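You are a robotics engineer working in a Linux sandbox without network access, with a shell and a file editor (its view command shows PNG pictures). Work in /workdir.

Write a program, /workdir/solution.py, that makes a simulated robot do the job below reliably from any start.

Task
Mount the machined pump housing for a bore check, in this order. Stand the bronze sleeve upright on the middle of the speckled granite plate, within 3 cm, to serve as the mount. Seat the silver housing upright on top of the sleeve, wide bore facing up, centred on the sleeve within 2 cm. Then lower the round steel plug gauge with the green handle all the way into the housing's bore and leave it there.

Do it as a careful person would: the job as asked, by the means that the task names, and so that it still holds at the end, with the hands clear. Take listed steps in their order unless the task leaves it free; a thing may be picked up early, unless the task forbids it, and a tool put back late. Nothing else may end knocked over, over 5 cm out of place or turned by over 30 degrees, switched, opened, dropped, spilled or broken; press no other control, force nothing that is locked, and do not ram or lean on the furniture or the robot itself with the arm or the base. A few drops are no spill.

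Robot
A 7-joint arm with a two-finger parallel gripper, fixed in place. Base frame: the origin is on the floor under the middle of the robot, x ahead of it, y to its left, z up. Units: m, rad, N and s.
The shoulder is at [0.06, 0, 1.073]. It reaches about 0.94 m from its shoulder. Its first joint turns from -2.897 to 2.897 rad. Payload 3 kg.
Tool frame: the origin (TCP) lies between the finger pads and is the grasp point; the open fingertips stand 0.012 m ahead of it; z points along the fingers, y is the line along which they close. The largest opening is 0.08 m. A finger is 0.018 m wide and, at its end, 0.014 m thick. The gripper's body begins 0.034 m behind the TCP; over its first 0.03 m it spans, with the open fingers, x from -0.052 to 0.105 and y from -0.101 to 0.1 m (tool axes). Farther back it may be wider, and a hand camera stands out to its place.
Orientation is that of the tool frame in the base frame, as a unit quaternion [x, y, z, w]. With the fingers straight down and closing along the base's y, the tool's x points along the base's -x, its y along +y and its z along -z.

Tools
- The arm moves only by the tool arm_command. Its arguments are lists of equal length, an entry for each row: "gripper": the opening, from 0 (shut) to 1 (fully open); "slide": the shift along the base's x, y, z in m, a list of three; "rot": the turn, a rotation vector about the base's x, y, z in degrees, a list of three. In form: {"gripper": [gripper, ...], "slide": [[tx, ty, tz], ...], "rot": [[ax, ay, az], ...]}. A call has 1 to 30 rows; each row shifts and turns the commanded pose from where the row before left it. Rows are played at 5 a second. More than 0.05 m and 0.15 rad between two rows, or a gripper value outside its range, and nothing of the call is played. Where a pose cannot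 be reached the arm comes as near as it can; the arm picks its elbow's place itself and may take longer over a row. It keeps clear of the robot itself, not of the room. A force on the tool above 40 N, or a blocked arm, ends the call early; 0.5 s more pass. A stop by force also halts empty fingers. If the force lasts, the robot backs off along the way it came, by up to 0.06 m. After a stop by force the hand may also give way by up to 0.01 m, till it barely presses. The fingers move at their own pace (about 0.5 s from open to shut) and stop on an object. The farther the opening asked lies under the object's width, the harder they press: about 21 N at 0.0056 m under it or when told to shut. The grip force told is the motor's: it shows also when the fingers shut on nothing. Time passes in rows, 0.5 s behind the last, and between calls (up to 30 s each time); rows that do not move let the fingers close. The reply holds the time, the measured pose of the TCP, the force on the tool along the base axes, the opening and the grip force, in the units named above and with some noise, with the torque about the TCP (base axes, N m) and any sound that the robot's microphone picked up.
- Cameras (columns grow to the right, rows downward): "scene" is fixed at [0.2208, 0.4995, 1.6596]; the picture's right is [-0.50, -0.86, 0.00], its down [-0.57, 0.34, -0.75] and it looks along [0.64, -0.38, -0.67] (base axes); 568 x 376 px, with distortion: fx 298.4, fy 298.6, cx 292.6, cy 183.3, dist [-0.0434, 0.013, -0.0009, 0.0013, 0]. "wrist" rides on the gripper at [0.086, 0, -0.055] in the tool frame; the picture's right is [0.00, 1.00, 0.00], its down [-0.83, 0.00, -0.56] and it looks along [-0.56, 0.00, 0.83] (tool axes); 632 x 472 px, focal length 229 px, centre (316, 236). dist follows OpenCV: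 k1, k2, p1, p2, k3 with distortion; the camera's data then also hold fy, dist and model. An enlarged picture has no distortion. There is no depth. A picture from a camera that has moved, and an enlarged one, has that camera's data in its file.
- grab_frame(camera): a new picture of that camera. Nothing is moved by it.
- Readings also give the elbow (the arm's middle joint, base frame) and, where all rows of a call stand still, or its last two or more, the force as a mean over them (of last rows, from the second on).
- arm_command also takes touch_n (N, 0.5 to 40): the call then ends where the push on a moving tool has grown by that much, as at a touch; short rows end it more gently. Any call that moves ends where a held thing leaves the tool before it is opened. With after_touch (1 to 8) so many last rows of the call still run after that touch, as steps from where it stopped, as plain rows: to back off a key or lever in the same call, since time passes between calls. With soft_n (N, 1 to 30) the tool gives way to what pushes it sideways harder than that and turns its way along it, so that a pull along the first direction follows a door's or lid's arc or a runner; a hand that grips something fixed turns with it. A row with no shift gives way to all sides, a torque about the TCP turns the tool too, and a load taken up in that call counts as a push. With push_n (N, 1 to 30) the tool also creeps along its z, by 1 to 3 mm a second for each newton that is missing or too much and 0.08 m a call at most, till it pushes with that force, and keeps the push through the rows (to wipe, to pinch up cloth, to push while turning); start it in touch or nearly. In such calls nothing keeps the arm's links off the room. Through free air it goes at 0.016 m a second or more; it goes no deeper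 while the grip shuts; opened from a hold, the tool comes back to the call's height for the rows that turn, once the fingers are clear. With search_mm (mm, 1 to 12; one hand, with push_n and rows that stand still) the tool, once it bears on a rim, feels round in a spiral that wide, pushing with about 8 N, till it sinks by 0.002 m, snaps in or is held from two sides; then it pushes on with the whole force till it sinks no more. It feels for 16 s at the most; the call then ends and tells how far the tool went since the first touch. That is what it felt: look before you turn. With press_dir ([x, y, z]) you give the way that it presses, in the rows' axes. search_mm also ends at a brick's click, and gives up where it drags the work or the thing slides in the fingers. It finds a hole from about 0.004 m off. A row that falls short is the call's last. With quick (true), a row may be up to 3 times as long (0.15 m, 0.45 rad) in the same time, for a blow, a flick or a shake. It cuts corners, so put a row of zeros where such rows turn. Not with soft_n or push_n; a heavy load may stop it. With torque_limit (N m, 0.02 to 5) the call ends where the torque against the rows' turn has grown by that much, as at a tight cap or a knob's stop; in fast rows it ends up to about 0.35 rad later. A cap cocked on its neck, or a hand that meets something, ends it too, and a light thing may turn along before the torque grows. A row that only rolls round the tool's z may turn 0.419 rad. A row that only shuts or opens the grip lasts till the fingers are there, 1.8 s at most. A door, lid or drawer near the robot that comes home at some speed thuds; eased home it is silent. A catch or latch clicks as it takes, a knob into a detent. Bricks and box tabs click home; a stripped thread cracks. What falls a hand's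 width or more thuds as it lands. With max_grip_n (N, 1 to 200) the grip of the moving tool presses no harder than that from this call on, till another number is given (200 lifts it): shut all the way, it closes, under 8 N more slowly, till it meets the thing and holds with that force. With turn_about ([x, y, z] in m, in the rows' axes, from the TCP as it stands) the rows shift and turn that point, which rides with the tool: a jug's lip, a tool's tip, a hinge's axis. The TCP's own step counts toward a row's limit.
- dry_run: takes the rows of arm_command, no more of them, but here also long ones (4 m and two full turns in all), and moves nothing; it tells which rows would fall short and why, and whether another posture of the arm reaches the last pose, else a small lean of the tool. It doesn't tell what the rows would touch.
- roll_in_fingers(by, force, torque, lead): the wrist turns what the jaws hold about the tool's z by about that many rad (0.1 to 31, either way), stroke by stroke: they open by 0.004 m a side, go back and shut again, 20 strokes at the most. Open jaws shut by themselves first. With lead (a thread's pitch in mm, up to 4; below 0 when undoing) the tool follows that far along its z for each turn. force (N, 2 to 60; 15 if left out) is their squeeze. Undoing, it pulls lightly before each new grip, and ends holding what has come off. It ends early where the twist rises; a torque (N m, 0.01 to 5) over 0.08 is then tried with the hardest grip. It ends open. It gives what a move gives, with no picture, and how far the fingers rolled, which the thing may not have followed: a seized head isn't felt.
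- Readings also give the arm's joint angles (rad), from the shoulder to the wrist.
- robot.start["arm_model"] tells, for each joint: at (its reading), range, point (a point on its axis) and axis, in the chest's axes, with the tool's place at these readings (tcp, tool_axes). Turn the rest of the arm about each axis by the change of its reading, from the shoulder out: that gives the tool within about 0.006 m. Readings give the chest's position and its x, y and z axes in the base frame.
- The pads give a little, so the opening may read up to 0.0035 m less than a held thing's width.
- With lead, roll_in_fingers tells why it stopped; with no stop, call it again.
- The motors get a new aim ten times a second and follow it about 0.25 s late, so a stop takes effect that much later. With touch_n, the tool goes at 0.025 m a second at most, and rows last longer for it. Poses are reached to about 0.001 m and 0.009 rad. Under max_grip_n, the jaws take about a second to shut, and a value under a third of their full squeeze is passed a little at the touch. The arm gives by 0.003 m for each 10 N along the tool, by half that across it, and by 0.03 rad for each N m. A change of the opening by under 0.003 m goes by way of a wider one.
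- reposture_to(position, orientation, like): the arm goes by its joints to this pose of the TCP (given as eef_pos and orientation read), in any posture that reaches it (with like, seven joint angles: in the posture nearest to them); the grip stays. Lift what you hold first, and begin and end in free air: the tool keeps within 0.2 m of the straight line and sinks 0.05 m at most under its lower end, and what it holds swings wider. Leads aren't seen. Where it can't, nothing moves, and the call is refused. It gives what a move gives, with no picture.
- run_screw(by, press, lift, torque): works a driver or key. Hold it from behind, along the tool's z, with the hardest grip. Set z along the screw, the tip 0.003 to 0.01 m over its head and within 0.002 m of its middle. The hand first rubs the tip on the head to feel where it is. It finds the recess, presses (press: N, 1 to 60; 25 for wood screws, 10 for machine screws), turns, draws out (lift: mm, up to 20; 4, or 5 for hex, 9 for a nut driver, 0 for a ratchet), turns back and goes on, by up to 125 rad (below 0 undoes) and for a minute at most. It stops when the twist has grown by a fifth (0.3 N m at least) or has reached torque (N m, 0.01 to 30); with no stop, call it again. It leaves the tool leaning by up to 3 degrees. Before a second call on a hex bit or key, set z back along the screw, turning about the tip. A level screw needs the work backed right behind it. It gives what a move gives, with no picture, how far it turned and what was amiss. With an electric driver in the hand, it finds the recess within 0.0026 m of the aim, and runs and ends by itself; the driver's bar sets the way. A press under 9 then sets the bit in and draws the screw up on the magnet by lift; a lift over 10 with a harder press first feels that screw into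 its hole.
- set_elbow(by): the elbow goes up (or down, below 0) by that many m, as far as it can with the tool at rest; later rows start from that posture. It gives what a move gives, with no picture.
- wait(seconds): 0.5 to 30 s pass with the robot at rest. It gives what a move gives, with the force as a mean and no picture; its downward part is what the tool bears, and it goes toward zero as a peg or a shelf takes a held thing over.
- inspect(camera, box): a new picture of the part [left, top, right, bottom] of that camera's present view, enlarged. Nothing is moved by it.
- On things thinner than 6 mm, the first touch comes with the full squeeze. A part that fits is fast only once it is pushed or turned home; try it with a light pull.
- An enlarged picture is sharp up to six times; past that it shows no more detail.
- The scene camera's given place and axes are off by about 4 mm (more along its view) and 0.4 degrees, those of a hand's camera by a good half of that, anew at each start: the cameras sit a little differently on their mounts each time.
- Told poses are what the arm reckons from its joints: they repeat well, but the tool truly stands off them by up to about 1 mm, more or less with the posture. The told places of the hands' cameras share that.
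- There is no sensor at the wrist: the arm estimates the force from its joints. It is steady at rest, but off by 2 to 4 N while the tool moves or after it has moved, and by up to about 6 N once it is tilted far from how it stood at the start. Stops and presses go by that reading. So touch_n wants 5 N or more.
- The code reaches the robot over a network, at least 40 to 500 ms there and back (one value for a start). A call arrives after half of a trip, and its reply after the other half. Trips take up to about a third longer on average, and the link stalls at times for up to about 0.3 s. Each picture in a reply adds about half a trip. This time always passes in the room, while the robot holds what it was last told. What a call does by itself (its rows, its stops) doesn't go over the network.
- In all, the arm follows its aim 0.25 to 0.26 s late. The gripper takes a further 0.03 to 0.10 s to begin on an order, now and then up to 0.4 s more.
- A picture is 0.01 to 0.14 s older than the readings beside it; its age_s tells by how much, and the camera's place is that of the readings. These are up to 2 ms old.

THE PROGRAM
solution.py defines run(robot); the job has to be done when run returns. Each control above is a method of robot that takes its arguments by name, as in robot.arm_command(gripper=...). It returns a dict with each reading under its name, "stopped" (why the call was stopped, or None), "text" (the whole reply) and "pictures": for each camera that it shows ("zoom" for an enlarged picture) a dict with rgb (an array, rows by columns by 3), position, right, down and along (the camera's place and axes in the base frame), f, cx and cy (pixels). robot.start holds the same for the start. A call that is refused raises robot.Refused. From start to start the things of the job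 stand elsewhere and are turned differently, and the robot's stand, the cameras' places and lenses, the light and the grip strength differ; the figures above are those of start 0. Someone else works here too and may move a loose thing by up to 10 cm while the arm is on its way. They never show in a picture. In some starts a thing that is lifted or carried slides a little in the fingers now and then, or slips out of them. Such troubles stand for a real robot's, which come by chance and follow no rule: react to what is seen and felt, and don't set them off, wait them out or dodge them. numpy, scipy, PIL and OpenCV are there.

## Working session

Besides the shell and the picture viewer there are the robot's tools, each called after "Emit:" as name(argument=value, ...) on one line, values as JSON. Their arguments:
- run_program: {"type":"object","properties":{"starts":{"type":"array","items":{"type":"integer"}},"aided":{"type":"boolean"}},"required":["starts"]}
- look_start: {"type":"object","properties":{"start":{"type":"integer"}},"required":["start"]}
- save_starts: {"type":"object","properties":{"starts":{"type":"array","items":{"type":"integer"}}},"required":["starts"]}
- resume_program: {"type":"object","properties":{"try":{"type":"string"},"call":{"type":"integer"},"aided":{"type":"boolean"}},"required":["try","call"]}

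Start 0 reads:
clock: 0.0
eef_pos: [0.3737, -0.0077, 1.1986]
orientation: [-0.001, 1.0, -0.001, -0.001]
ft_force: [0.0, 0.0, 0.0]
moment: [0.0, 0.0, 0.0]
opening: 0.0801
finger_force: 0.1
joint angles: [0.019, -0.78, -0.03, 2.435, -0.023, 1.489, -0.002]
elbow: [-0.1042, -0.0061, 1.3558]
chest position: [0.0001, -0.0, 1.0728]
chest axes: [[1.0, -0.0004, 0.0], [0.0004, 1.0, 0.0], [0.0, 0.0, 1.0]]
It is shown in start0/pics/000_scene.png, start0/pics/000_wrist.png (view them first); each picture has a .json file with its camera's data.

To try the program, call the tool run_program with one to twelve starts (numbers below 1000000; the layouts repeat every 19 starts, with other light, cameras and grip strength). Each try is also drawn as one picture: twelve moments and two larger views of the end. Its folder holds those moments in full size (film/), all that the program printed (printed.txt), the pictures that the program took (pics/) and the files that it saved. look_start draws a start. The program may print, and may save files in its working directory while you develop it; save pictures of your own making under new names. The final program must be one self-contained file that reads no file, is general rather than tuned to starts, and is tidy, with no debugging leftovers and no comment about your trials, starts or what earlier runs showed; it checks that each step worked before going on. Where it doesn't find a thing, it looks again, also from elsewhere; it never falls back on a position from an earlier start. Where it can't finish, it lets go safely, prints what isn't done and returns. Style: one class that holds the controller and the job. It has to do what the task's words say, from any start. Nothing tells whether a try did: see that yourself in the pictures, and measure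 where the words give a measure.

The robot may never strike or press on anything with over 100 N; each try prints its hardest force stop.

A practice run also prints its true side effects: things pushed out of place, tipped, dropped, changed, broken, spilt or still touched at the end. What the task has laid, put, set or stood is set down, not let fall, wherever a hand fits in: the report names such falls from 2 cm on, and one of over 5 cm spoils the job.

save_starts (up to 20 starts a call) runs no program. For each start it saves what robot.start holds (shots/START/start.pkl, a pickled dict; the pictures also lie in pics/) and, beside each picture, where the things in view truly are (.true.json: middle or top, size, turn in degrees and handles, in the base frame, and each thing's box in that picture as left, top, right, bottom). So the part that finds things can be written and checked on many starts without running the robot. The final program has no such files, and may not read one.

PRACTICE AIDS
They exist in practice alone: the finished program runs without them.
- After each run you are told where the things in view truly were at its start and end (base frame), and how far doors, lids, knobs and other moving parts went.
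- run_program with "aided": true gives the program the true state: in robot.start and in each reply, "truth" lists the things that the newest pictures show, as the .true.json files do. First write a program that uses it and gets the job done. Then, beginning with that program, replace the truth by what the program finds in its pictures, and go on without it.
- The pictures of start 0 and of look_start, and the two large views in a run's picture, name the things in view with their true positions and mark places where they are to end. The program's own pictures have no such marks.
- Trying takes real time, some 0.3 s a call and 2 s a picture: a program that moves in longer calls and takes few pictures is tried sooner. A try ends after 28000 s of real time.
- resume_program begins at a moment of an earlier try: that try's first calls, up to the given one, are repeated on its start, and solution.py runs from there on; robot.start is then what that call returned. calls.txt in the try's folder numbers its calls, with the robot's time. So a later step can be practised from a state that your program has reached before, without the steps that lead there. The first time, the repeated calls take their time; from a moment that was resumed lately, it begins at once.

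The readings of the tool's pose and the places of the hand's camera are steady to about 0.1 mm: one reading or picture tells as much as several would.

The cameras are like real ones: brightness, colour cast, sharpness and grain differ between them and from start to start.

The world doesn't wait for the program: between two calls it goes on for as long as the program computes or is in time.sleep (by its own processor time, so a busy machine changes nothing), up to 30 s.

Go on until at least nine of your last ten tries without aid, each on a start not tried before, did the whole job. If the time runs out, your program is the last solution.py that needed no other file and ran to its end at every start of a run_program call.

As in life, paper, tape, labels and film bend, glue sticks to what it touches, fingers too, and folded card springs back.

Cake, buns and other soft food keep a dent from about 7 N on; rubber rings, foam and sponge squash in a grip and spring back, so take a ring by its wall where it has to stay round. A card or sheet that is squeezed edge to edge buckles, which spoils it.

```bash
cd /workdir; ls -laR . | head -50; cat start0/pics/*.json; nproc; python3 -c "import sys, numpy, scipy, cv2; print(sys.version, numpy.__version__, scipy.__version__, cv2.__version__)"; pip list 2>/dev/null
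```

```text
.:
total 16
drwxr-xr-x  4 agent agent 4096 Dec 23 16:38 .
drwxr-xr-x 22 root  root  4096 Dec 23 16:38 ..
drwxr-xr-x  2 agent agent 4096 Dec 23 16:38 pics
drwxr-xr-x  3 agent agent 4096 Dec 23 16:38 start0

./pics:
total 8
drwxr-xr-x 2 agent agent 4096 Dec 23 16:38 .
drwxr-xr-x 4 agent agent 4096 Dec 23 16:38 ..

./start0:
total 12
drwxr-xr-x 3 agent agent 4096 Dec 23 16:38 .
drwxr-xr-x 4 agent agent 4096 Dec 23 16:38 ..
drwxr-xr-x 2 agent agent 4096 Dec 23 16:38 pics

./start0/pics:
total 748
drwxr-xr-x 2 agent agent   4096 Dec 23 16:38 .
drwxr-xr-x 3 agent agent   4096 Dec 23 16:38 ..
-rw-r--r-- 1 agent agent    276 Jan  1  1970 000_scene.json
-rw-r--r-- 1 agent agent 295257 Jan  1  1970 000_scene.png
-rw-r--r-- 1 agent agent    195 Jan  1  1970 000_wrist.json
-rw-r--r-- 1 agent agent 446642 Jan  1  1970 000_wrist.png
{"position": [0.2208, 0.4995, 1.6596], "right": [-0.504, -0.8637, 0.0], "down": [-0.5747, 0.3354, -0.7464], "along": [0.6447, -0.3762, -0.6654], "f": 298.4, "cx": 292.6, "cy": 183.3, "fy": 298.6, "dist": [-0.0434, 0.013, -0.0009, 0.0013, 0], "model": "radial", "age_s": 0.063}{"position": [0.2884, -0.0089, 1.2534], "right": [-0.0009, 1.0, -0.0007], "down": [0.8274, 0.0011, 0.5616], "along": [0.5616, -0.0, -0.8274], "f": 229.1, "cx": 316.0, "cy": 236.0, "age_s": 0.032}2
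3.13.15 (main, Aug  5 2026, 12:25:43) [GCC 15.3.0] 2.3.5 1.16.1 4.12.0
```

View /workdir/start0/pics/000_scene.png

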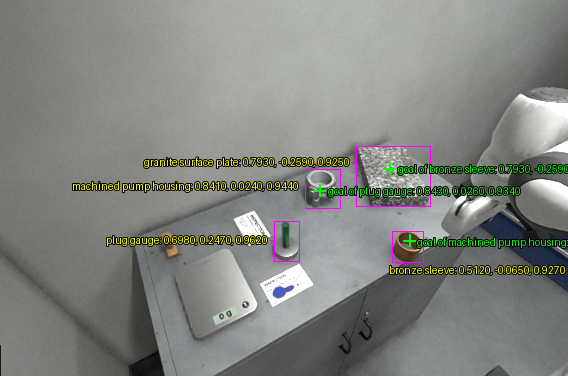

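View /workdir/start0/pics/000_wrist.png

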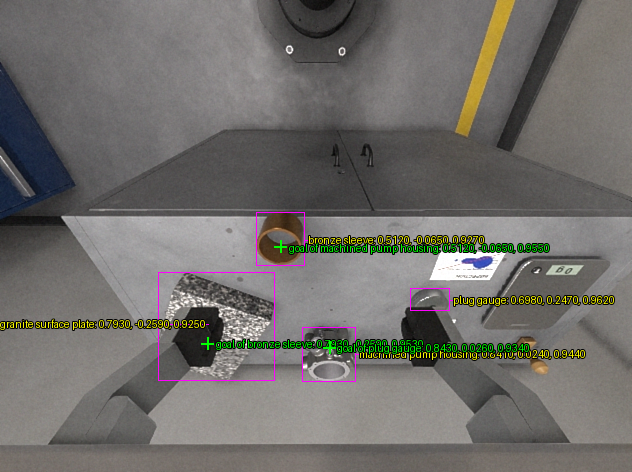

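Emit:
save_starts(starts=[0,1,2,3,4,5,6,7,8,9,10,11,12,13,14,15,16,17,18])

```text
shots/0: start.pkl, pics/000_scene.true.json, pics/000_wrist.true.json
shots/1: start.pkl, pics/000_scene.true.json, pics/000_wrist.true.json
shots/2: start.pkl, pics/000_scene.true.json, pics/000_wrist.true.json
shots/3: start.pkl, pics/000_scene.true.json, pics/000_wrist.true.json
shots/4: start.pkl, pics/000_scene.true.json, pics/000_wrist.true.json
shots/5: start.pkl, pics/000_scene.true.json, pics/000_wrist.true.json
shots/6: start.pkl, pics/000_scene.true.json, pics/000_wrist.true.json
shots/7: start.pkl, pics/000_scene.true.json, pics/000_wrist.true.json
shots/8: start.pkl, pics/000_scene.true.json, pics/000_wrist.true.json
shots/9: start.pkl, pics/000_scene.true.json, pics/000_wrist.true.json
shots/10: start.pkl, pics/000_scene.true.json, pics/000_wrist.true.json
shots/11: start.pkl, pics/000_scene.true.json, pics/000_wrist.true.json
shots/12: start.pkl, pics/000_scene.true.json, pics/000_wrist.true.json
shots/13: start.pkl, pics/000_scene.true.json, pics/000_wrist.true.json
shots/14: start.pkl, pics/000_scene.true.json, pics/000_wrist.true.json
shots/15: start.pkl, pics/000_scene.true.json, pics/000_wrist.true.json
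shots/16: start.pkl, pics/000_scene.true.json, pics/000_wrist.true.json
shots/17: start.pkl, pics/000_scene.true.json, pics/000_wrist.true.json
shots/18: start.pkl, pics/000_scene.true.json, pics/000_wrist.true.json
```

```bash
cd /workdir; ls shots/0 shots/0/pics; cat shots/0/pics/*.true.json; python3 -c "
import pickle
d=pickle.load(open('shots/0/start.pkl','rb'))
for k,v in d.items():
    if k=='pictures':
        for c,p in v.items():
            print(c,{a:(b.shape if a=='rgb' else b) for a,b in p.items()})
    else: print(k,repr(v))
"
```

```text
shots/0:
pics
start.pkl

shots/0/pics:
000_scene.json
000_scene.png
000_scene.true.json
000_wrist.json
000_wrist.png
000_wrist.true.json
{"time_s": 0.0, "things": [{"name": "bronze sleeve", "centre": [0.512, -0.065, 0.927], "size": [0.074, 0.074, 0.054], "yaw": 178.0, "tilt": 0, "foot_top_z": [0.9, 0.954], "box": [392, 231, 423, 262]}, {"name": "granite surface plate", "centre": [0.793, -0.259, 0.925], "size": [0.2, 0.3, 0.05], "yaw": -119.0, "tilt": 0, "foot_top_z": [0.9, 0.95], "box": [356, 146, 430, 206]}, {"name": "machined pump housing", "centre": [0.841, 0.024, 0.944], "size": [0.127, 0.127, 0.088], "yaw": -73.0, "tilt": 0, "foot_top_z": [0.9, 0.988], "box": [305, 169, 340, 208]}, {"name": "plug gauge", "centre": [0.698, 0.247, 0.962], "size": [0.074, 0.074, 0.125], "yaw": -26.0, "tilt": 0, "foot_top_z": [0.9, 1.025], "box": [274, 221, 299, 261]}, {"name": "No 2 housing's bore", "top": [0.843, 0.026, 0.934], "size": [0.074, 0.074], "yaw": -49.0}]}{"time_s": 0.0, "things": [{"name": "bronze sleeve", "centre": [0.512, -0.065, 0.927], "size": [0.074, 0.074, 0.054], "yaw": 178.0, "tilt": 0, "foot_top_z": [0.9, 0.954], "box": [256, 212, 304, 265]}, {"name": "granite surface plate", "centre": [0.793, -0.259, 0.925], "size":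 [0.2, 0.3, 0.05], "yaw": -119.0, "tilt": 0, "foot_top_z": [0.9, 0.95], "box": [158, 272, 274, 380]}, {"name": "machined pump housing", "centre": [0.841, 0.024, 0.944], "size": [0.127, 0.127, 0.088], "yaw": -73.0, "tilt": 0, "foot_top_z": [0.9, 0.988], "box": [302, 327, 355, 381]}, {"name": "plug gauge", "centre": [0.698, 0.247, 0.962], "size": [0.074, 0.074, 0.125], "yaw": -26.0, "tilt": 0, "foot_top_z": [0.9, 1.025], "box": [410, 288, 449, 310]}, {"name": "No 2 housing's bore", "top": [0.843, 0.026, 0.934], "size": [0.074, 0.074], "yaw": -49.0}]}stopped None
text 'clock: 0.0\neef_pos: [0.3737, -0.0077, 1.1986]\norientation: [-0.001, 1.0, -0.001, -0.001]\nft_force: [0.0, 0.0, 0.0]\nmoment: [0.0, 0.0, 0.0]\nopening: 0.0801\nfinger_force: 0.1\njoint angles: [0.019, -0.78, -0.03, 2.435, -0.023, 1.489, -0.002]\nelbow: [-0.1042, -0.0061, 1.3558]\nchest position: [0.0001, -0.0, 1.0728]\nchest axes: [[1.0, -0.0004, 0.0], [0.0004, 1.0, 0.0], [0.0, 0.0, 1.0]]'
clock 0.0
eef_pos [0.3737, -0.0077, 1.1986]
orientation [-0.001, 1.0, -0.001, -0.001]
ft_force [0.0, 0.0, 0.0]
moment [0.0, 0.0, 0.0]
opening 0.0801
finger_force 0.1
joint angles [0.019, -0.78, -0.03, 2.435, -0.023, 1.489, -0.002]
elbow [-0.1042, -0.0061, 1.3558]
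chest position [0.0001, -0.0, 1.0728]
chest axes [[1.0, -0.0004, 0.0], [0.0004, 1.0, 0.0], [0.0, 0.0, 1.0]]
scene {'position': array([0.2208, 0.4995, 1.6596]), 'right': array([-0.504 , -0.8637,  0.    ]), 'down': array([-0.5747,  0.3354, -0.7464]), 'along': array([ 0.6447, -0.3762, -0.6654]), 'f': 298.4, 'cx': 292.6, 'cy': 183.3, 'fy': 298.6, 'dist': array([-0.0434,  0.013 , -0.0009,  0.0013,  0.    ]), 'model': 'radial', 'age_s': 0.063, 'rgb': (376, 568, 3)}
wrist {'position': array([ 0.2884, -0.0089,  1.2534]), 'right': array([-9.e-04,  1.e+00, -7.e-04]), 'down': array([0.8274, 0.0011, 0.5616]), 'along': array([ 0.5616, -0.    , -0.8274]), 'f': 229.1, 'cx': 316.0, 'cy': 236.0, 'age_s': 0.032, 'rgb': (472, 632, 3)}
arm_model {'at': [0.01937, -0.78034, -0.02932, 2.43439, -0.02234, 1.48842, -0.00122], 'range': [[-2.86234, 2.86234], [-1.72788, 1.72788], [-2.86234, 2.86234], [0.10472, 3.03687], [-2.86234, 2.86234], [-0.57596, 3.12414], [-3.64774, 2.07694]], 'point': [[0.06, 0.0, 0.0], [0.06, 0.0, 0.0], [-0.1623, -0.0043, 0.2246], [-0.1036, -0.0056, 0.2826], [0.2859, -0.0072, 0.3328], [0.2859, -0.0072, 0.3328], [0.3738, -0.0073, 0.2257]], 'axis': [[0.0, 0.0, 1.0], [-0.0193, 0.9998, 0.0], [-0.7034, -0.0136, 0.7107], [0.0015, 0.9998, 0.0206], [0.9965, 0.0002, -0.0833], [-0.0004, 1.0, -0.0017], [-0.001, -0.0017, -1.0]], 'slides': [False, False, False, False, False, False, False], 'tcp': [0.3737, -0.0075, 0.1257], 'tool_axes': [[-1.0, -0.0016, 0.001], [-0.0016, 1.0, -0.0017], [-0.001, -0.0017, -1.0]]}
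```

```bash
cd /workdir; python3 -c "
import pickle,json,numpy as np
for s in range(19):
    d=pickle.load(open(f'shots/{s}/start.pkl','rb'))
    p=d['pictures']['scene'];w=d['pictures']['wrist']
    print(s,d['eef_pos'],d['orientation'],d['chest position'],'cam',p['position'],p['along'],p['f'],p['rgb'].shape,p.get('model'),'| wrist',w['f'],w['rgb'].shape,w.get('dist'), w['position'],w['along'])
    t={}
    for c in ('wrist','scene'):
        for x in json.load(open(f'shots/{s}/pics/000_{c}.true.json'))['things']: t[x['name']]=x
    for n,x in t.items(): print('    ',n,x.get('centre',x.get('top')),x['size'],x['yaw'],x.get('foot_top_z'),x.get('box'))
"
python3 -c "
from PIL import Image
for c,n in (('scene',(568,376)),('wrist',(632,472))):
  for k in range(2):
    im=Image.new('RGB',(n[0]*3,n[1]*4))
    for i,s in enumerate(range(k*10,min(19,k*10+10))):
        im.paste(Image.open(f'/workdir/shots/{s}/pics/000_{c}.png'),((i%3)*n[0],(i//3)*n[1]))
    im.save(f'/tmp/{c}{k}.png')
"
```

```text
0 [0.3737, -0.0077, 1.1986] [-0.001, 1.0, -0.001, -0.001] [0.0001, -0.0, 1.0728] cam [0.2208 0.4995 1.6596] [ 0.6447 -0.3762 -0.6654] 298.4 (376, 568, 3) radial | wrist 229.1 (472, 632, 3) None [ 0.2884 -0.0089  1.2534] [ 0.5616 -0.     -0.8274]
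     bronze sleeve [0.512, -0.065, 0.927] [0.074, 0.074, 0.054] 178.0 [0.9, 0.954] [392, 231, 423, 262]
     granite surface plate [0.793, -0.259, 0.925] [0.2, 0.3, 0.05] -119.0 [0.9, 0.95] [356, 146, 430, 206]
     machined pump housing [0.841, 0.024, 0.944] [0.127, 0.127, 0.088] -73.0 [0.9, 0.988] [305, 169, 340, 208]
     plug gauge [0.698, 0.247, 0.962] [0.074, 0.074, 0.125] -26.0 [0.9, 1.025] [274, 221, 299, 261]
     No 2 housing's bore [0.843, 0.026, 0.934] [0.074, 0.074] -49.0 None None
1 [0.2824, 0.2707, 1.1551] [0.0, 1.0, 0.0, 0.0] [0.0001, 0.0001, 1.0729] cam [ 0.0505 -0.6489  1.5002] [ 0.427   0.8679 -0.2537] 271.2 (376, 568, 3) radial | wrist 229.1 (472, 632, 3) None [0.1958 0.2708 1.2096] [ 0.563  -0.0011 -0.8265]
     bronze sleeve [0.525, -0.072, 0.927] [0.074, 0.074, 0.054] -50.0 [0.9, 0.954] [333, 287, 357, 317]
     granite surface plate [0.773, -0.197, 0.925] [0.2, 0.3, 0.05] 92.0 [0.9, 0.95] [373, 267, 493, 351]
     machined pump housing [0.893, 0.146, 0.944] [0.127, 0.127, 0.088] -65.0 [0.9, 0.988] [368, 230, 399, 258]
     plug gauge [0.641, 0.186, 0.962] [0.074, 0.074, 0.125] 169.0 [0.9, 1.025] [321, 233, 339, 266]
     No 2 housing's bore [0.895, 0.148, 0.934] [0.074, 0.074] -41.0 None NoneTraceback (most recent call last):
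  File "<string>", line 10, in <module>
    for n,x in t.items(): print('    ',n,x.get('centre',x.get('top')),x['size'],x['yaw'],x.get('foot_top_z'),x.get('box'))
                                                                      ~^^^^^^^^
KeyError: 'size'
```

View /tmp/scene0.png

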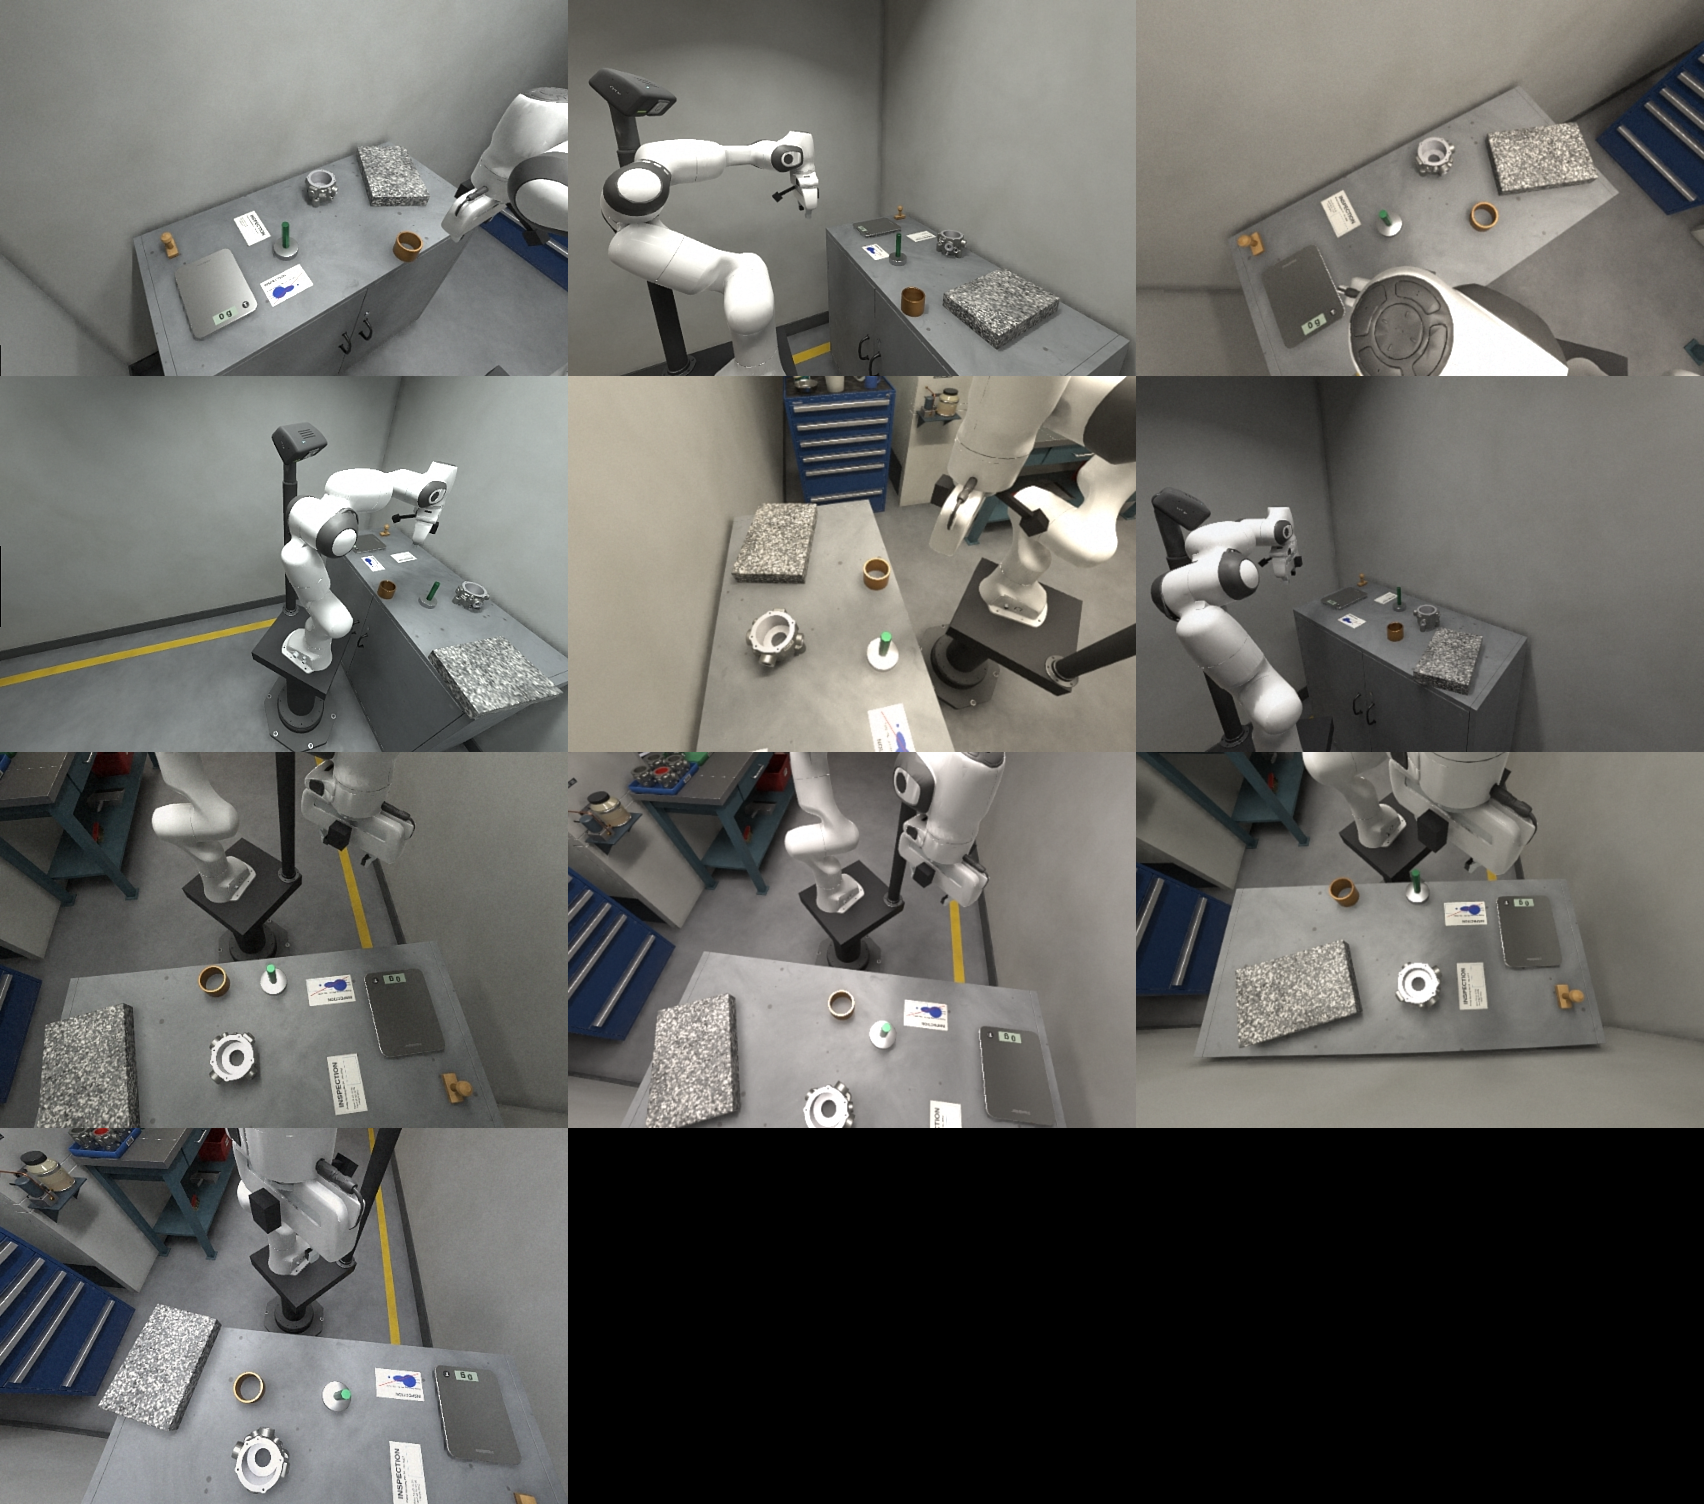

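View /tmp/scene1.png

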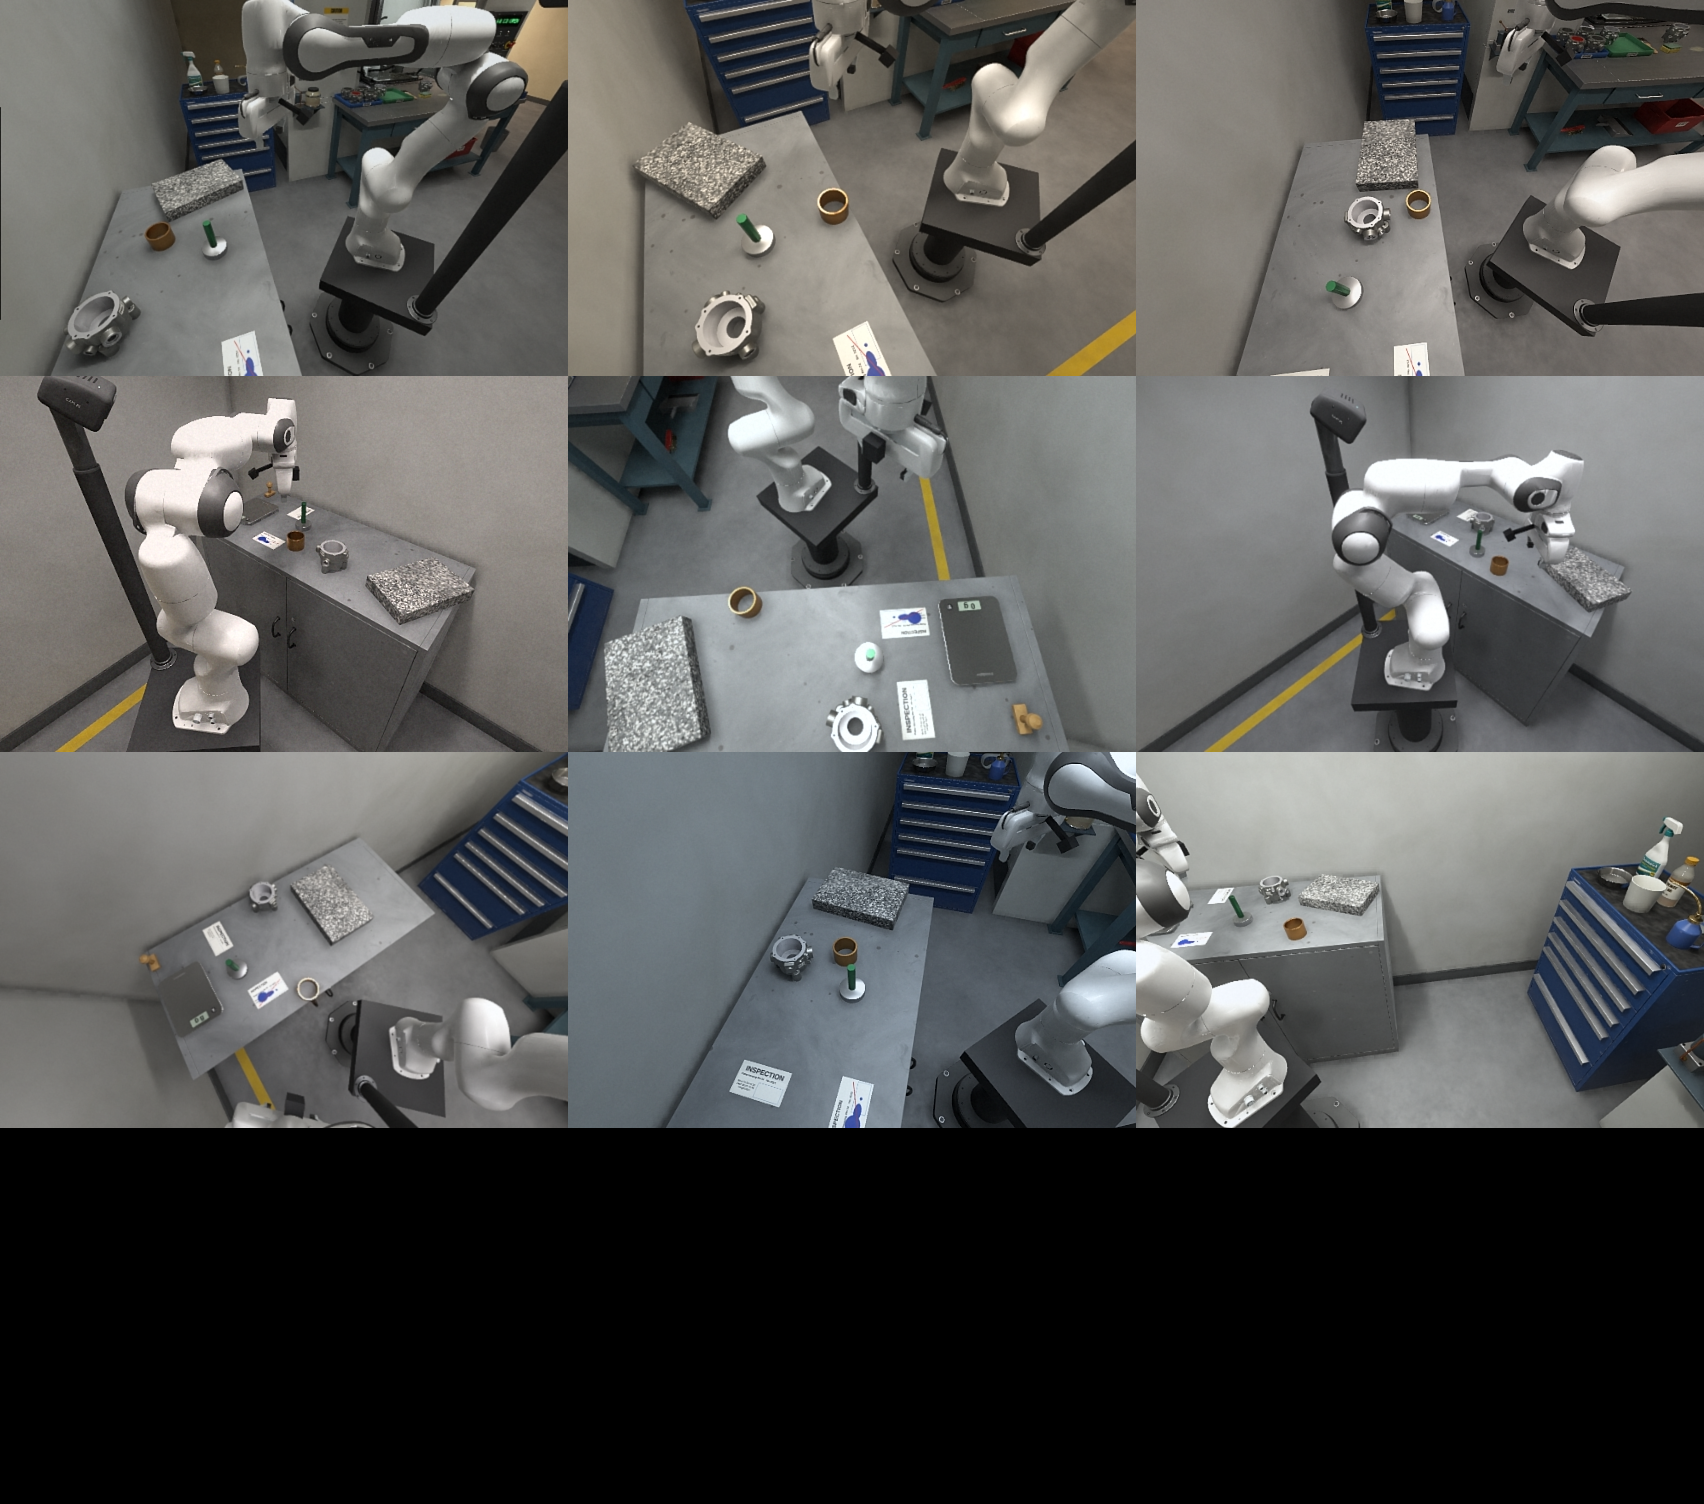

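```bash
cd /workdir; python3 -c "
import pickle,json,numpy as np
for s in range(19):
    d=pickle.load(open(f'shots/{s}/start.pkl','rb'))
    p=d['pictures']['scene'];w=d['pictures']['wrist']
    print(s,d['eef_pos'],d['orientation'],d['chest position'][2],'cam',p['position'],p['f'],p.get('model'),'| wrist',w['f'],w.get('dist'))
    t={}
    for c in ('wrist','scene'):
        for x in json.load(open(f'shots/{s}/pics/000_{c}.true.json'))['things']: t[x['name']]=x
    for n,x in t.items():
        c=x.get('centre',x.get('top'))
        if c is None or 'size' not in x: print('    ',x); continue
        print('    ',n[-8:],c,x.get('size'),x.get('yaw'),x.get('foot_top_z'),'r=%.3f'%np.hypot(c[0]-.06,c[1]))
"
```

```text
0 [0.3737, -0.0077, 1.1986] [-0.001, 1.0, -0.001, -0.001] 1.0728 cam [0.2208 0.4995 1.6596] 298.4 radial | wrist 229.1 None
     e sleeve [0.512, -0.065, 0.927] [0.074, 0.074, 0.054] 178.0 [0.9, 0.954] r=0.457
     ce plate [0.793, -0.259, 0.925] [0.2, 0.3, 0.05] -119.0 [0.9, 0.95] r=0.777
      housing [0.841, 0.024, 0.944] [0.127, 0.127, 0.088] -73.0 [0.9, 0.988] r=0.781
     ug gauge [0.698, 0.247, 0.962] [0.074, 0.074, 0.125] -26.0 [0.9, 1.025] r=0.684
     g's bore [0.843, 0.026, 0.934] [0.074, 0.074] -49.0 None r=0.783
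1 [0.2824, 0.2707, 1.1551] [0.0, 1.0, 0.0, 0.0] 1.0729 cam [ 0.0505 -0.6489  1.5002] 271.2 radial | wrist 229.1 None
     e sleeve [0.525, -0.072, 0.927] [0.074, 0.074, 0.054] -50.0 [0.9, 0.954] r=0.471
     ce plate [0.773, -0.197, 0.925] [0.2, 0.3, 0.05] 92.0 [0.9, 0.95] r=0.740
      housing [0.893, 0.146, 0.944] [0.127, 0.127, 0.088] -65.0 [0.9, 0.988] r=0.846
     ug gauge [0.641, 0.186, 0.962] [0.074, 0.074, 0.125] 169.0 [0.9, 1.025] r=0.610
     g's bore [0.895, 0.148, 0.934] [0.074, 0.074] -41.0 None r=0.848
     {'name': 'blotted card', 'centre': [0.6, 0.3, 0.9], 'corners': [[0.562, 0.237, 0.9], [0.638, 0.236, 0.9], [0.638, 0.363, 0.9], [0.562, 0.363, 0.9]], 'top_z': 0.901, 'own_corners': [[0.562, 0.363, 0.9], [0.562, 0.237, 0.9], [0.638, 0.236, 0.9], [0.638, 0.363, 0.9]], 'lies_open': 1.0, 'box': [294, 244, 321, 260]}
2 [0.1902, 0.5142, 1.1913] [0.0, 1.0, 0.0, 0.0] 1.0731 cam [0.2205 0.5001 1.6593] 261.3 radial | wrist 229.1 None
     e sleeve [0.441, 0.398, 0.927] [0.074, 0.074, 0.054] -48.0 [0.9, 0.954] r=0.551
     ce plate [0.672, 0.257, 0.925] [0.2, 0.3, 0.05] 22.0 [0.9, 0.95] r=0.664
      housing [0.583, 0.575, 0.944] [0.127, 0.127, 0.088] -54.0 [0.9, 0.988] r=0.777
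     ug gauge [0.361, 0.658, 0.962] [0.074, 0.074, 0.125] 116.0 [0.9, 1.025] r=0.724
     g's bore [0.585, 0.578, 0.934] [0.074, 0.074] -30.0 None r=0.781
     {'name': 'blotted card', 'centre': [0.177, 0.601, 0.9], 'corners': [[0.195, 0.529, 0.9], [0.249, 0.583, 0.9], [0.159, 0.673, 0.9], [0.105, 0.619, 0.9]], 'top_z': 0.901, 'own_corners': [[0.105, 0.619, 0.9], [0.195, 0.529, 0.9], [0.249, 0.583, 0.9], [0.159, 0.673, 0.9]], 'lies_open': 1.0}
     {'name': 'parts scale tare button', 'centre': [0.101, 0.732, 0.919], 'handles': [[0.101, 0.732, 0.921]], 'moves': 'slides', 'axis': [0.0, 0.0, -1.0], 'now': -0.0, 'shut_open': [0.0, 0.002], 'box': [194, 308, 201, 316]}
     ts scale [0.123, 0.832, 0.909] [0.17, 0.22, 0.018] -45.0 [0.9, 0.918] r=0.834
3 [0.2877, 0.3749, 1.2084] [0.0, 1.0, 0.0, 0.0] 1.0728 cam [ 0.2195 -0.4991  1.6597] 220.1 radial | wrist 229.1 None
     e sleeve [0.249, 0.356, 0.927] [0.074, 0.074, 0.054] -179.0 [0.9, 0.954] r=0.403
     ce plate [0.629, 0.12, 0.925] [0.2, 0.3, 0.05] -51.0 [0.9, 0.95] r=0.582
      housing [0.59, 0.477, 0.944] [0.127, 0.127, 0.088] 8.0 [0.9, 0.988] r=0.713
     ug gauge [0.43, 0.389, 0.962] [0.074, 0.074, 0.125] -73.0 [0.9, 1.025] r=0.537
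     g's bore [0.588, 0.479, 0.934] [0.074, 0.074] 32.0 None r=0.713
     {'name': 'blotted card', 'centre': [0.141, 0.566, 0.9], 'corners': [[0.159, 0.494, 0.9], [0.213, 0.548, 0.9], [0.123, 0.637, 0.9], [0.07, 0.584, 0.9]], 'top_z': 0.901, 'own_corners': [[0.07, 0.584, 0.9], [0.159, 0.494, 0.9], [0.213, 0.548, 0.9], [0.123, 0.637, 0.9]], 'lies_open': 1.0, 'box': [361, 180, 385, 195]}
4 [0.2527, 0.3101, 1.2049] [0.0, 1.0, 0.0, 0.0] 1.0729 cam [0.2204 0.6494 1.4995] 249.6 radial | wrist 229.1 None
     e sleeve [0.409, 0.289, 0.927] [0.074, 0.074, 0.054] -132.0 [0.9, 0.954] r=0.453
     ce plate [0.734, 0.344, 0.925] [0.2, 0.3, 0.05] 33.0 [0.9, 0.95] r=0.757
      housing [0.5, 0.582, 0.944] [0.127, 0.127, 0.088] 114.0 [0.9, 0.988] r=0.730
     ug gauge [0.282, 0.467, 0.962] [0.074, 0.074, 0.125] -117.0 [0.9, 1.025] r=0.517
     g's bore [0.498, 0.58, 0.934] [0.074, 0.074] 138.0 None r=0.727
     {'name': 'blotted card', 'centre': [0.177, 0.601, 0.9], 'corners': [[0.195, 0.529, 0.9], [0.248, 0.583, 0.9], [0.159, 0.673, 0.9], [0.105, 0.619, 0.9]], 'top_z': 0.901, 'own_corners': [[0.105, 0.619, 0.9], [0.195, 0.529, 0.9], [0.248, 0.583, 0.9], [0.159, 0.673, 0.9]], 'lies_open': 1.0, 'box': [300, 327, 350, 382]}
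5 [0.0058, 0.4953, 1.2091] [-0.001, 1.0, 0.001, 0.0] 1.0732 cam [ 0.4002 -0.6488  1.66  ] 287.4 radial | wrist 229.1 None
     e sleeve [0.421, 0.47, 0.927] [0.074, 0.074, 0.054] 125.0 [0.9, 0.954] r=0.593
     ce plate [0.631, 0.266, 0.925] [0.2, 0.3, 0.05] 152.0 [0.9, 0.95] r=0.630
      housing [0.576, 0.543, 0.944] [0.127, 0.127, 0.088] 149.0 [0.9, 0.988] r=0.749
     ug gauge [0.455, 0.725, 0.962] [0.074, 0.074, 0.125] 136.0 [0.9, 1.025] r=0.826
     {'name': 'blotted card', 'centre': [0.212, 0.636, 0.9], 'corners': [[0.23, 0.565, 0.9], [0.284, 0.618, 0.9], [0.194, 0.708, 0.9], [0.14, 0.654, 0.9]], 'top_z': 0.901, 'own_corners': [[0.14, 0.654, 0.9], [0.23, 0.565, 0.9], [0.284, 0.618, 0.9], [0.194, 0.708, 0.9]], 'lies_open': 1.0, 'box': [202, 237, 230, 252]}
     {'name': 'parts scale tare button', 'centre': [0.129, 0.775, 0.919], 'handles': [[0.129, 0.775, 0.921]], 'moves': 'slides', 'axis': [0.0, 0.0, -1.0], 'now': -0.0, 'shut_open': [0.0, 0.002]}
6 [0.0308, 0.4868, 1.252] [0.0, 1.0, 0.001, 0.0] 1.0729 cam [0.3995 0.6496 1.6594] 277.8 radial | wrist 229.1 None
     e sleeve [0.364, 0.342, 0.927] [0.074, 0.074, 0.054] 168.0 [0.9, 0.954] r=0.458
     ce plate [0.723, 0.272, 0.925] [0.2, 0.3, 0.05] 146.0 [0.9, 0.95] r=0.717
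      housing [0.467, 0.521, 0.944] [0.127, 0.127, 0.088] -6.0 [0.9, 0.988] r=0.661
     ug gauge [0.26, 0.465, 0.962] [0.074, 0.074, 0.125] -26.0 [0.9, 1.025] r=0.506
     g's bore [0.466, 0.524, 0.934] [0.074, 0.074] 18.0 None r=0.663
     {'name': 'parts scale tare button', 'centre': [0.083, 0.684, 0.919], 'handles': [[0.083, 0.684, 0.921]], 'moves': 'slides', 'axis': [0.0, 0.0, -1.0], 'now': -0.0, 'shut_open': [0.0, 0.002], 'box': [372, 226, 379, 232]}
     {'name': 'blotted card', 'centre': [0.177, 0.601, 0.9], 'corners': [[0.195, 0.529, 0.9], [0.248, 0.583, 0.9], [0.159, 0.673, 0.9], [0.105, 0.619, 0.9]], 'top_z': 0.901, 'own_corners': [[0.105, 0.619, 0.9], [0.195, 0.529, 0.9], [0.248, 0.583, 0.9], [0.159, 0.673, 0.9]], 'lies_open': 1.0, 'box': [306, 223, 356, 254]}
7 [0.0378, 0.4478, 1.2223] [0.0, 1.0, 0.0, 0.0] 1.0732 cam [0.3997 0.6495 1.6594] 251.9 radial | wrist 229.1 None
     e sleeve [0.324, 0.468, 0.927] [0.074, 0.074, 0.054] -172.0 [0.9, 0.954] r=0.537
     ce plate [0.716, 0.346, 0.925] [0.2, 0.3, 0.05] -22.0 [0.9, 0.95] r=0.742
      housing [0.495, 0.657, 0.944] [0.127, 0.127, 0.088] -165.0 [0.9, 0.988] r=0.788
     ug gauge [0.28, 0.603, 0.962] [0.074, 0.074, 0.125] 33.0 [0.9, 1.025] r=0.642
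     g's bore [0.496, 0.655, 0.934] [0.074, 0.074] -141.0 None r=0.787
     {'name': 'blotted card', 'centre': [0.141, 0.636, 0.9], 'corners': [[0.159, 0.565, 0.9], [0.213, 0.618, 0.9], [0.123, 0.708, 0.9], [0.07, 0.654, 0.9]], 'top_z': 0.901, 'own_corners': [[0.07, 0.654, 0.9], [0.159, 0.565, 0.9], [0.213, 0.618, 0.9], [0.123, 0.708, 0.9]], 'lies_open': 1.0, 'box': [336, 248, 379, 279]}
8 [0.2108, 0.5191, 1.2222] [0.0, 1.0, 0.001, 0.001] 1.073 cam [0.3997 0.6497 1.4993] 208.0 radial | wrist 229.1 None
     e sleeve [0.354, 0.255, 0.927] [0.074, 0.074, 0.054] -166.0 [0.9, 0.954] r=0.389
     ce plate [0.632, 0.388, 0.925] [0.2, 0.3, 0.05] 60.0 [0.9, 0.95] r=0.691
      housing [0.395, 0.613, 0.944] [0.127, 0.127, 0.088] 162.0 [0.9, 0.988] r=0.699
     ug gauge [0.196, 0.414, 0.962] [0.074, 0.074, 0.125] 75.0 [0.9, 1.025] r=0.436
     g's bore [0.395, 0.61, 0.934] [0.074, 0.074] -174.0 None r=0.696
     {'name': 'blotted card', 'centre': [0.141, 0.566, 0.9], 'corners': [[0.159, 0.494, 0.9], [0.213, 0.548, 0.9], [0.123, 0.637, 0.9], [0.07, 0.584, 0.9]], 'top_z': 0.901, 'own_corners': [[0.07, 0.584, 0.9], [0.159, 0.494, 0.9], [0.213, 0.548, 0.9], [0.123, 0.637, 0.9]], 'lies_open': 1.0, 'box': [308, 150, 351, 174]}
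     {'name': 'parts scale tare button', 'centre': [0.037, 0.638, 0.919], 'handles': [[0.037, 0.638, 0.921]], 'moves': 'slides', 'axis': [0.0, 0.0, -1.0], 'now': -0.0, 'shut_open': [0.0, 0.002], 'box': [367, 148, 374, 153]}
     ion card [0.295, 0.72, 0.901] [0.127, 0.076, 0.002] -135.0 [0.9, 0.902] r=0.757
     ts scale [0.059, 0.738, 0.909] [0.17, 0.22, 0.018] -45.0 [0.9, 0.918] r=0.738
9 [0.2505, 0.3057, 1.2567] [-0.002, 1.0, 0.0, -0.001] 1.0729 cam [0.3997 0.4996 1.4994] 204.4 radial | wrist 229.1 None
     e sleeve [0.463, 0.39, 0.927] [0.074, 0.074, 0.054] -158.0 [0.9, 0.954] r=0.561
     ce plate [0.61, 0.185, 0.925] [0.2, 0.3, 0.05] 127.0 [0.9, 0.95] r=0.580
      housing [0.524, 0.534, 0.944] [0.127, 0.127, 0.088] -60.0 [0.9, 0.988] r=0.707
     ug gauge [0.3, 0.547, 0.962] [0.074, 0.074, 0.125] 177.0 [0.9, 1.025] r=0.597
     g's bore [0.526, 0.536, 0.934] [0.074, 0.074] -36.0 None r=0.710
10 [0.3472, 0.1805, 1.2341] [0.0, 1.0, 0.0, 0.0] 1.0729 cam [0.0504 0.6491 1.4997] 232.3 radial | wrist 229.1 None
     e sleeve [0.638, 0.41, 0.927] [0.074, 0.074, 0.054] -93.0 [0.9, 0.954] r=0.709
     ce plate [0.716, 0.165, 0.925] [0.2, 0.3, 0.05] 155.0 [0.9, 0.95] r=0.676
      housing [0.527, 0.648, 0.944] [0.127, 0.127, 0.088] 166.0 [0.9, 0.988] r=0.799
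     ug gauge [0.463, 0.359, 0.962] [0.074, 0.074, 0.125] -32.0 [0.9, 1.025] r=0.540
     g's bore [0.528, 0.645, 0.934] [0.074, 0.074] -170.0 None r=0.797
11 [0.4185, 0.1948, 1.1786] [0.0, 1.0, 0.0, 0.0] 1.073 cam [0.2203 0.6493 1.4995] 265.0 radial | wrist 229.1 None
     e sleeve [0.393, 0.354, 0.927] [0.074, 0.074, 0.054] -81.0 [0.9, 0.954] r=0.486
     ce plate [0.8, 0.361, 0.925] [0.2, 0.3, 0.05] 82.0 [0.9, 0.95] r=0.823
      housing [0.462, 0.667, 0.944] [0.127, 0.127, 0.088] 58.0 [0.9, 0.988] r=0.779
     ug gauge [0.527, 0.494, 0.962] [0.074, 0.074, 0.125] 154.0 [0.9, 1.025] r=0.680
     g's bore [0.46, 0.668, 0.934] [0.074, 0.074] 82.0 None r=0.779
12 [0.3767, -0.0598, 1.2216] [0.0, 1.0, 0.0, -0.001] 1.073 cam [0.2204 0.4995 1.4994] 211.2 radial | wrist 229.1 None
     e sleeve [0.433, 0.274, 0.927] [0.074, 0.074, 0.054] 1.0 [0.9, 0.954] r=0.463
     ce plate [0.658, 0.176, 0.925] [0.2, 0.3, 0.05] -137.0 [0.9, 0.95] r=0.623
      housing [0.507, 0.407, 0.944] [0.127, 0.127, 0.088] -137.0 [0.9, 0.988] r=0.605
     ug gauge [0.415, 0.575, 0.962] [0.074, 0.074, 0.125] 50.0 [0.9, 1.025] r=0.676
     g's bore [0.509, 0.406, 0.934] [0.074, 0.074] -113.0 None r=0.605
13 [0.2679, 0.4587, 1.2077] [0.0, 1.0, 0.0, 0.0] 1.0731 cam [ 0.2201 -0.499   1.6597] 313.5 radial | wrist 229.1 None
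     e sleeve [0.324, 0.581, 0.927] [0.074, 0.074, 0.054] -102.0 [0.9, 0.954] r=0.638
     ce plate [0.724, 0.264, 0.925] [0.2, 0.3, 0.05] -72.0 [0.9, 0.95] r=0.715
      housing [0.451, 0.443, 0.944] [0.127, 0.127, 0.088] 141.0 [0.9, 0.988] r=0.591
     ug gauge [0.373, 0.73, 0.962] [0.074, 0.074, 0.125] 150.0 [0.9, 1.025] r=0.794
     {'name': 'blotted card', 'centre': [0.212, 0.636, 0.9], 'corners': [[0.23, 0.565, 0.9], [0.284, 0.618, 0.9], [0.194, 0.708, 0.9], [0.14, 0.654, 0.9]], 'top_z': 0.901, 'own_corners': [[0.14, 0.654, 0.9], [0.23, 0.565, 0.9], [0.284, 0.618, 0.9], [0.194, 0.708, 0.9]], 'lies_open': 1.0, 'box': [252, 156, 286, 174]}
14 [0.0798, 0.4303, 1.2556] [-0.001, 1.0, 0.0, 0.0] 1.0731 cam [0.3996 0.6496 1.6593] 281.0 radial | wrist 229.1 None
     e sleeve [0.461, 0.28, 0.927] [0.074, 0.074, 0.054] 19.0 [0.9, 0.954] r=0.489
     ce plate [0.75, 0.276, 0.925] [0.2, 0.3, 0.05] -26.0 [0.9, 0.95] r=0.743
      housing [0.48, 0.697, 0.944] [0.127, 0.127, 0.088] -70.0 [0.9, 0.988] r=0.814
     ug gauge [0.345, 0.624, 0.962] [0.074, 0.074, 0.125] -132.0 [0.9, 1.025] r=0.686
     g's bore [0.482, 0.699, 0.934] [0.074, 0.074] -46.0 None r=0.817
     {'name': 'blotted card', 'centre': [0.212, 0.636, 0.9], 'corners': [[0.23, 0.565, 0.9], [0.284, 0.618, 0.9], [0.194, 0.708, 0.9], [0.14, 0.654, 0.9]], 'top_z': 0.901, 'own_corners': [[0.14, 0.654, 0.9], [0.23, 0.565, 0.9], [0.284, 0.618, 0.9], [0.194, 0.708, 0.9]], 'lies_open': 1.0, 'box': [312, 232, 362, 263]}
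     {'name': 'parts scale tare button', 'centre': [0.103, 0.704, 0.919], 'handles': [[0.103, 0.704, 0.921]], 'moves': 'slides', 'axis': [0.0, 0.0, -1.0], 'now': -0.0, 'shut_open': [0.0, 0.002], 'box': [378, 228, 385, 234]}
15 [0.3887, 0.0882, 1.195] [0.0, 1.0, 0.0, 0.0] 1.073 cam [ 0.0501 -0.4991  1.6597] 259.1 radial | wrist 229.1 None
     e sleeve [0.391, 0.346, 0.927] [0.074, 0.074, 0.054] -130.0 [0.9, 0.954] r=0.479
     ce plate [0.721, 0.264, 0.925] [0.2, 0.3, 0.05] -163.0 [0.9, 0.95] r=0.712
      housing [0.379, 0.666, 0.944] [0.127, 0.127, 0.088] 162.0 [0.9, 0.988] r=0.738
     ug gauge [0.32, 0.472, 0.962] [0.074, 0.074, 0.125] 25.0 [0.9, 1.025] r=0.539
16 [-0.1425, 0.4636, 1.1656] [0.0, 1.0, 0.0, 0.0] 1.0731 cam [0.0504 0.5001 1.6593] 204.4 radial | wrist 229.1 None
     e sleeve [0.134, 0.462, 0.927] [0.074, 0.074, 0.054] -49.0 [0.9, 0.954] r=0.468
     ce plate [0.493, 0.435, 0.925] [0.2, 0.3, 0.05] -46.0 [0.9, 0.95] r=0.614
      housing [0.448, 0.701, 0.944] [0.127, 0.127, 0.088] 54.0 [0.9, 0.988] r=0.801
     ug gauge [0.153, 0.728, 0.962] [0.074, 0.074, 0.125] -18.0 [0.9, 1.025] r=0.734
     g's bore [0.445, 0.701, 0.934] [0.074, 0.074] 78.0 None r=0.800
     {'name': 'blotted card', 'centre': [0.106, 0.601, 0.9], 'corners': [[0.124, 0.529, 0.9], [0.178, 0.583, 0.9], [0.088, 0.673, 0.9], [0.034, 0.619, 0.9]], 'top_z': 0.901, 'own_corners': [[0.034, 0.619, 0.9], [0.124, 0.529, 0.9], [0.178, 0.583, 0.9], [0.088, 0.673, 0.9]], 'lies_open': 1.0, 'box': [248, 220, 288, 257]}
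     {'name': 'parts scale tare button', 'centre': [-0.002, 0.764, 0.919], 'handles': [[-0.002, 0.764, 0.921]], 'moves': 'slides', 'axis': [0.0, 0.0, -1.0], 'now': -0.0, 'shut_open': [0.0, 0.002], 'box': [212, 255, 217, 261]}
17 [0.3828, 0.0169, 1.2553] [0.0, 1.0, 0.0, 0.0] 1.073 cam [0.0507 0.6496 1.6595] 297.4 radial | wrist 229.1 None
     e sleeve [0.554, 0.406, 0.927] [0.074, 0.074, 0.054] 67.0 [0.9, 0.954] r=0.639
     ce plate [0.747, 0.233, 0.925] [0.2, 0.3, 0.05] -52.0 [0.9, 0.95] r=0.725
      housing [0.605, 0.555, 0.944] [0.127, 0.127, 0.088] -32.0 [0.9, 0.988] r=0.778
     ug gauge [0.436, 0.45, 0.962] [0.074, 0.074, 0.125] -1.0 [0.9, 1.025] r=0.586
     g's bore [0.606, 0.558, 0.934] [0.074, 0.074] -8.0 None r=0.781
18 [0.2231, 0.4129, 1.2314] [0.0, 1.0, -0.001, 0.0] 1.073 cam [ 0.0508 -0.6495  1.6597] 293.6 radial | wrist 229.1 None
     e sleeve [0.447, 0.29, 0.927] [0.074, 0.074, 0.054] -163.0 [0.9, 0.954] r=0.484
     ce plate [0.718, 0.341, 0.925] [0.2, 0.3, 0.05] -159.0 [0.9, 0.95] r=0.741
      housing [0.548, 0.583, 0.944] [0.127, 0.127, 0.088] -11.0 [0.9, 0.988] r=0.760
     ug gauge [0.36, 0.542, 0.962] [0.074, 0.074, 0.125] 33.0 [0.9, 1.025] r=0.619
     g's bore [0.547, 0.585, 0.934] [0.074, 0.074] 13.0 None r=0.761
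     {'name': 'blotted card', 'centre': [0.177, 0.601, 0.9], 'corners': [[0.195, 0.529, 0.9], [0.249, 0.583, 0.9], [0.159, 0.673, 0.9], [0.105, 0.619, 0.9]], 'top_z': 0.901, 'own_corners': [[0.105, 0.619, 0.9], [0.195, 0.529, 0.9], [0.249, 0.583, 0.9], [0.159, 0.673, 0.9]], 'lies_open': 1.0, 'box': [35, 180, 76, 196]}
```

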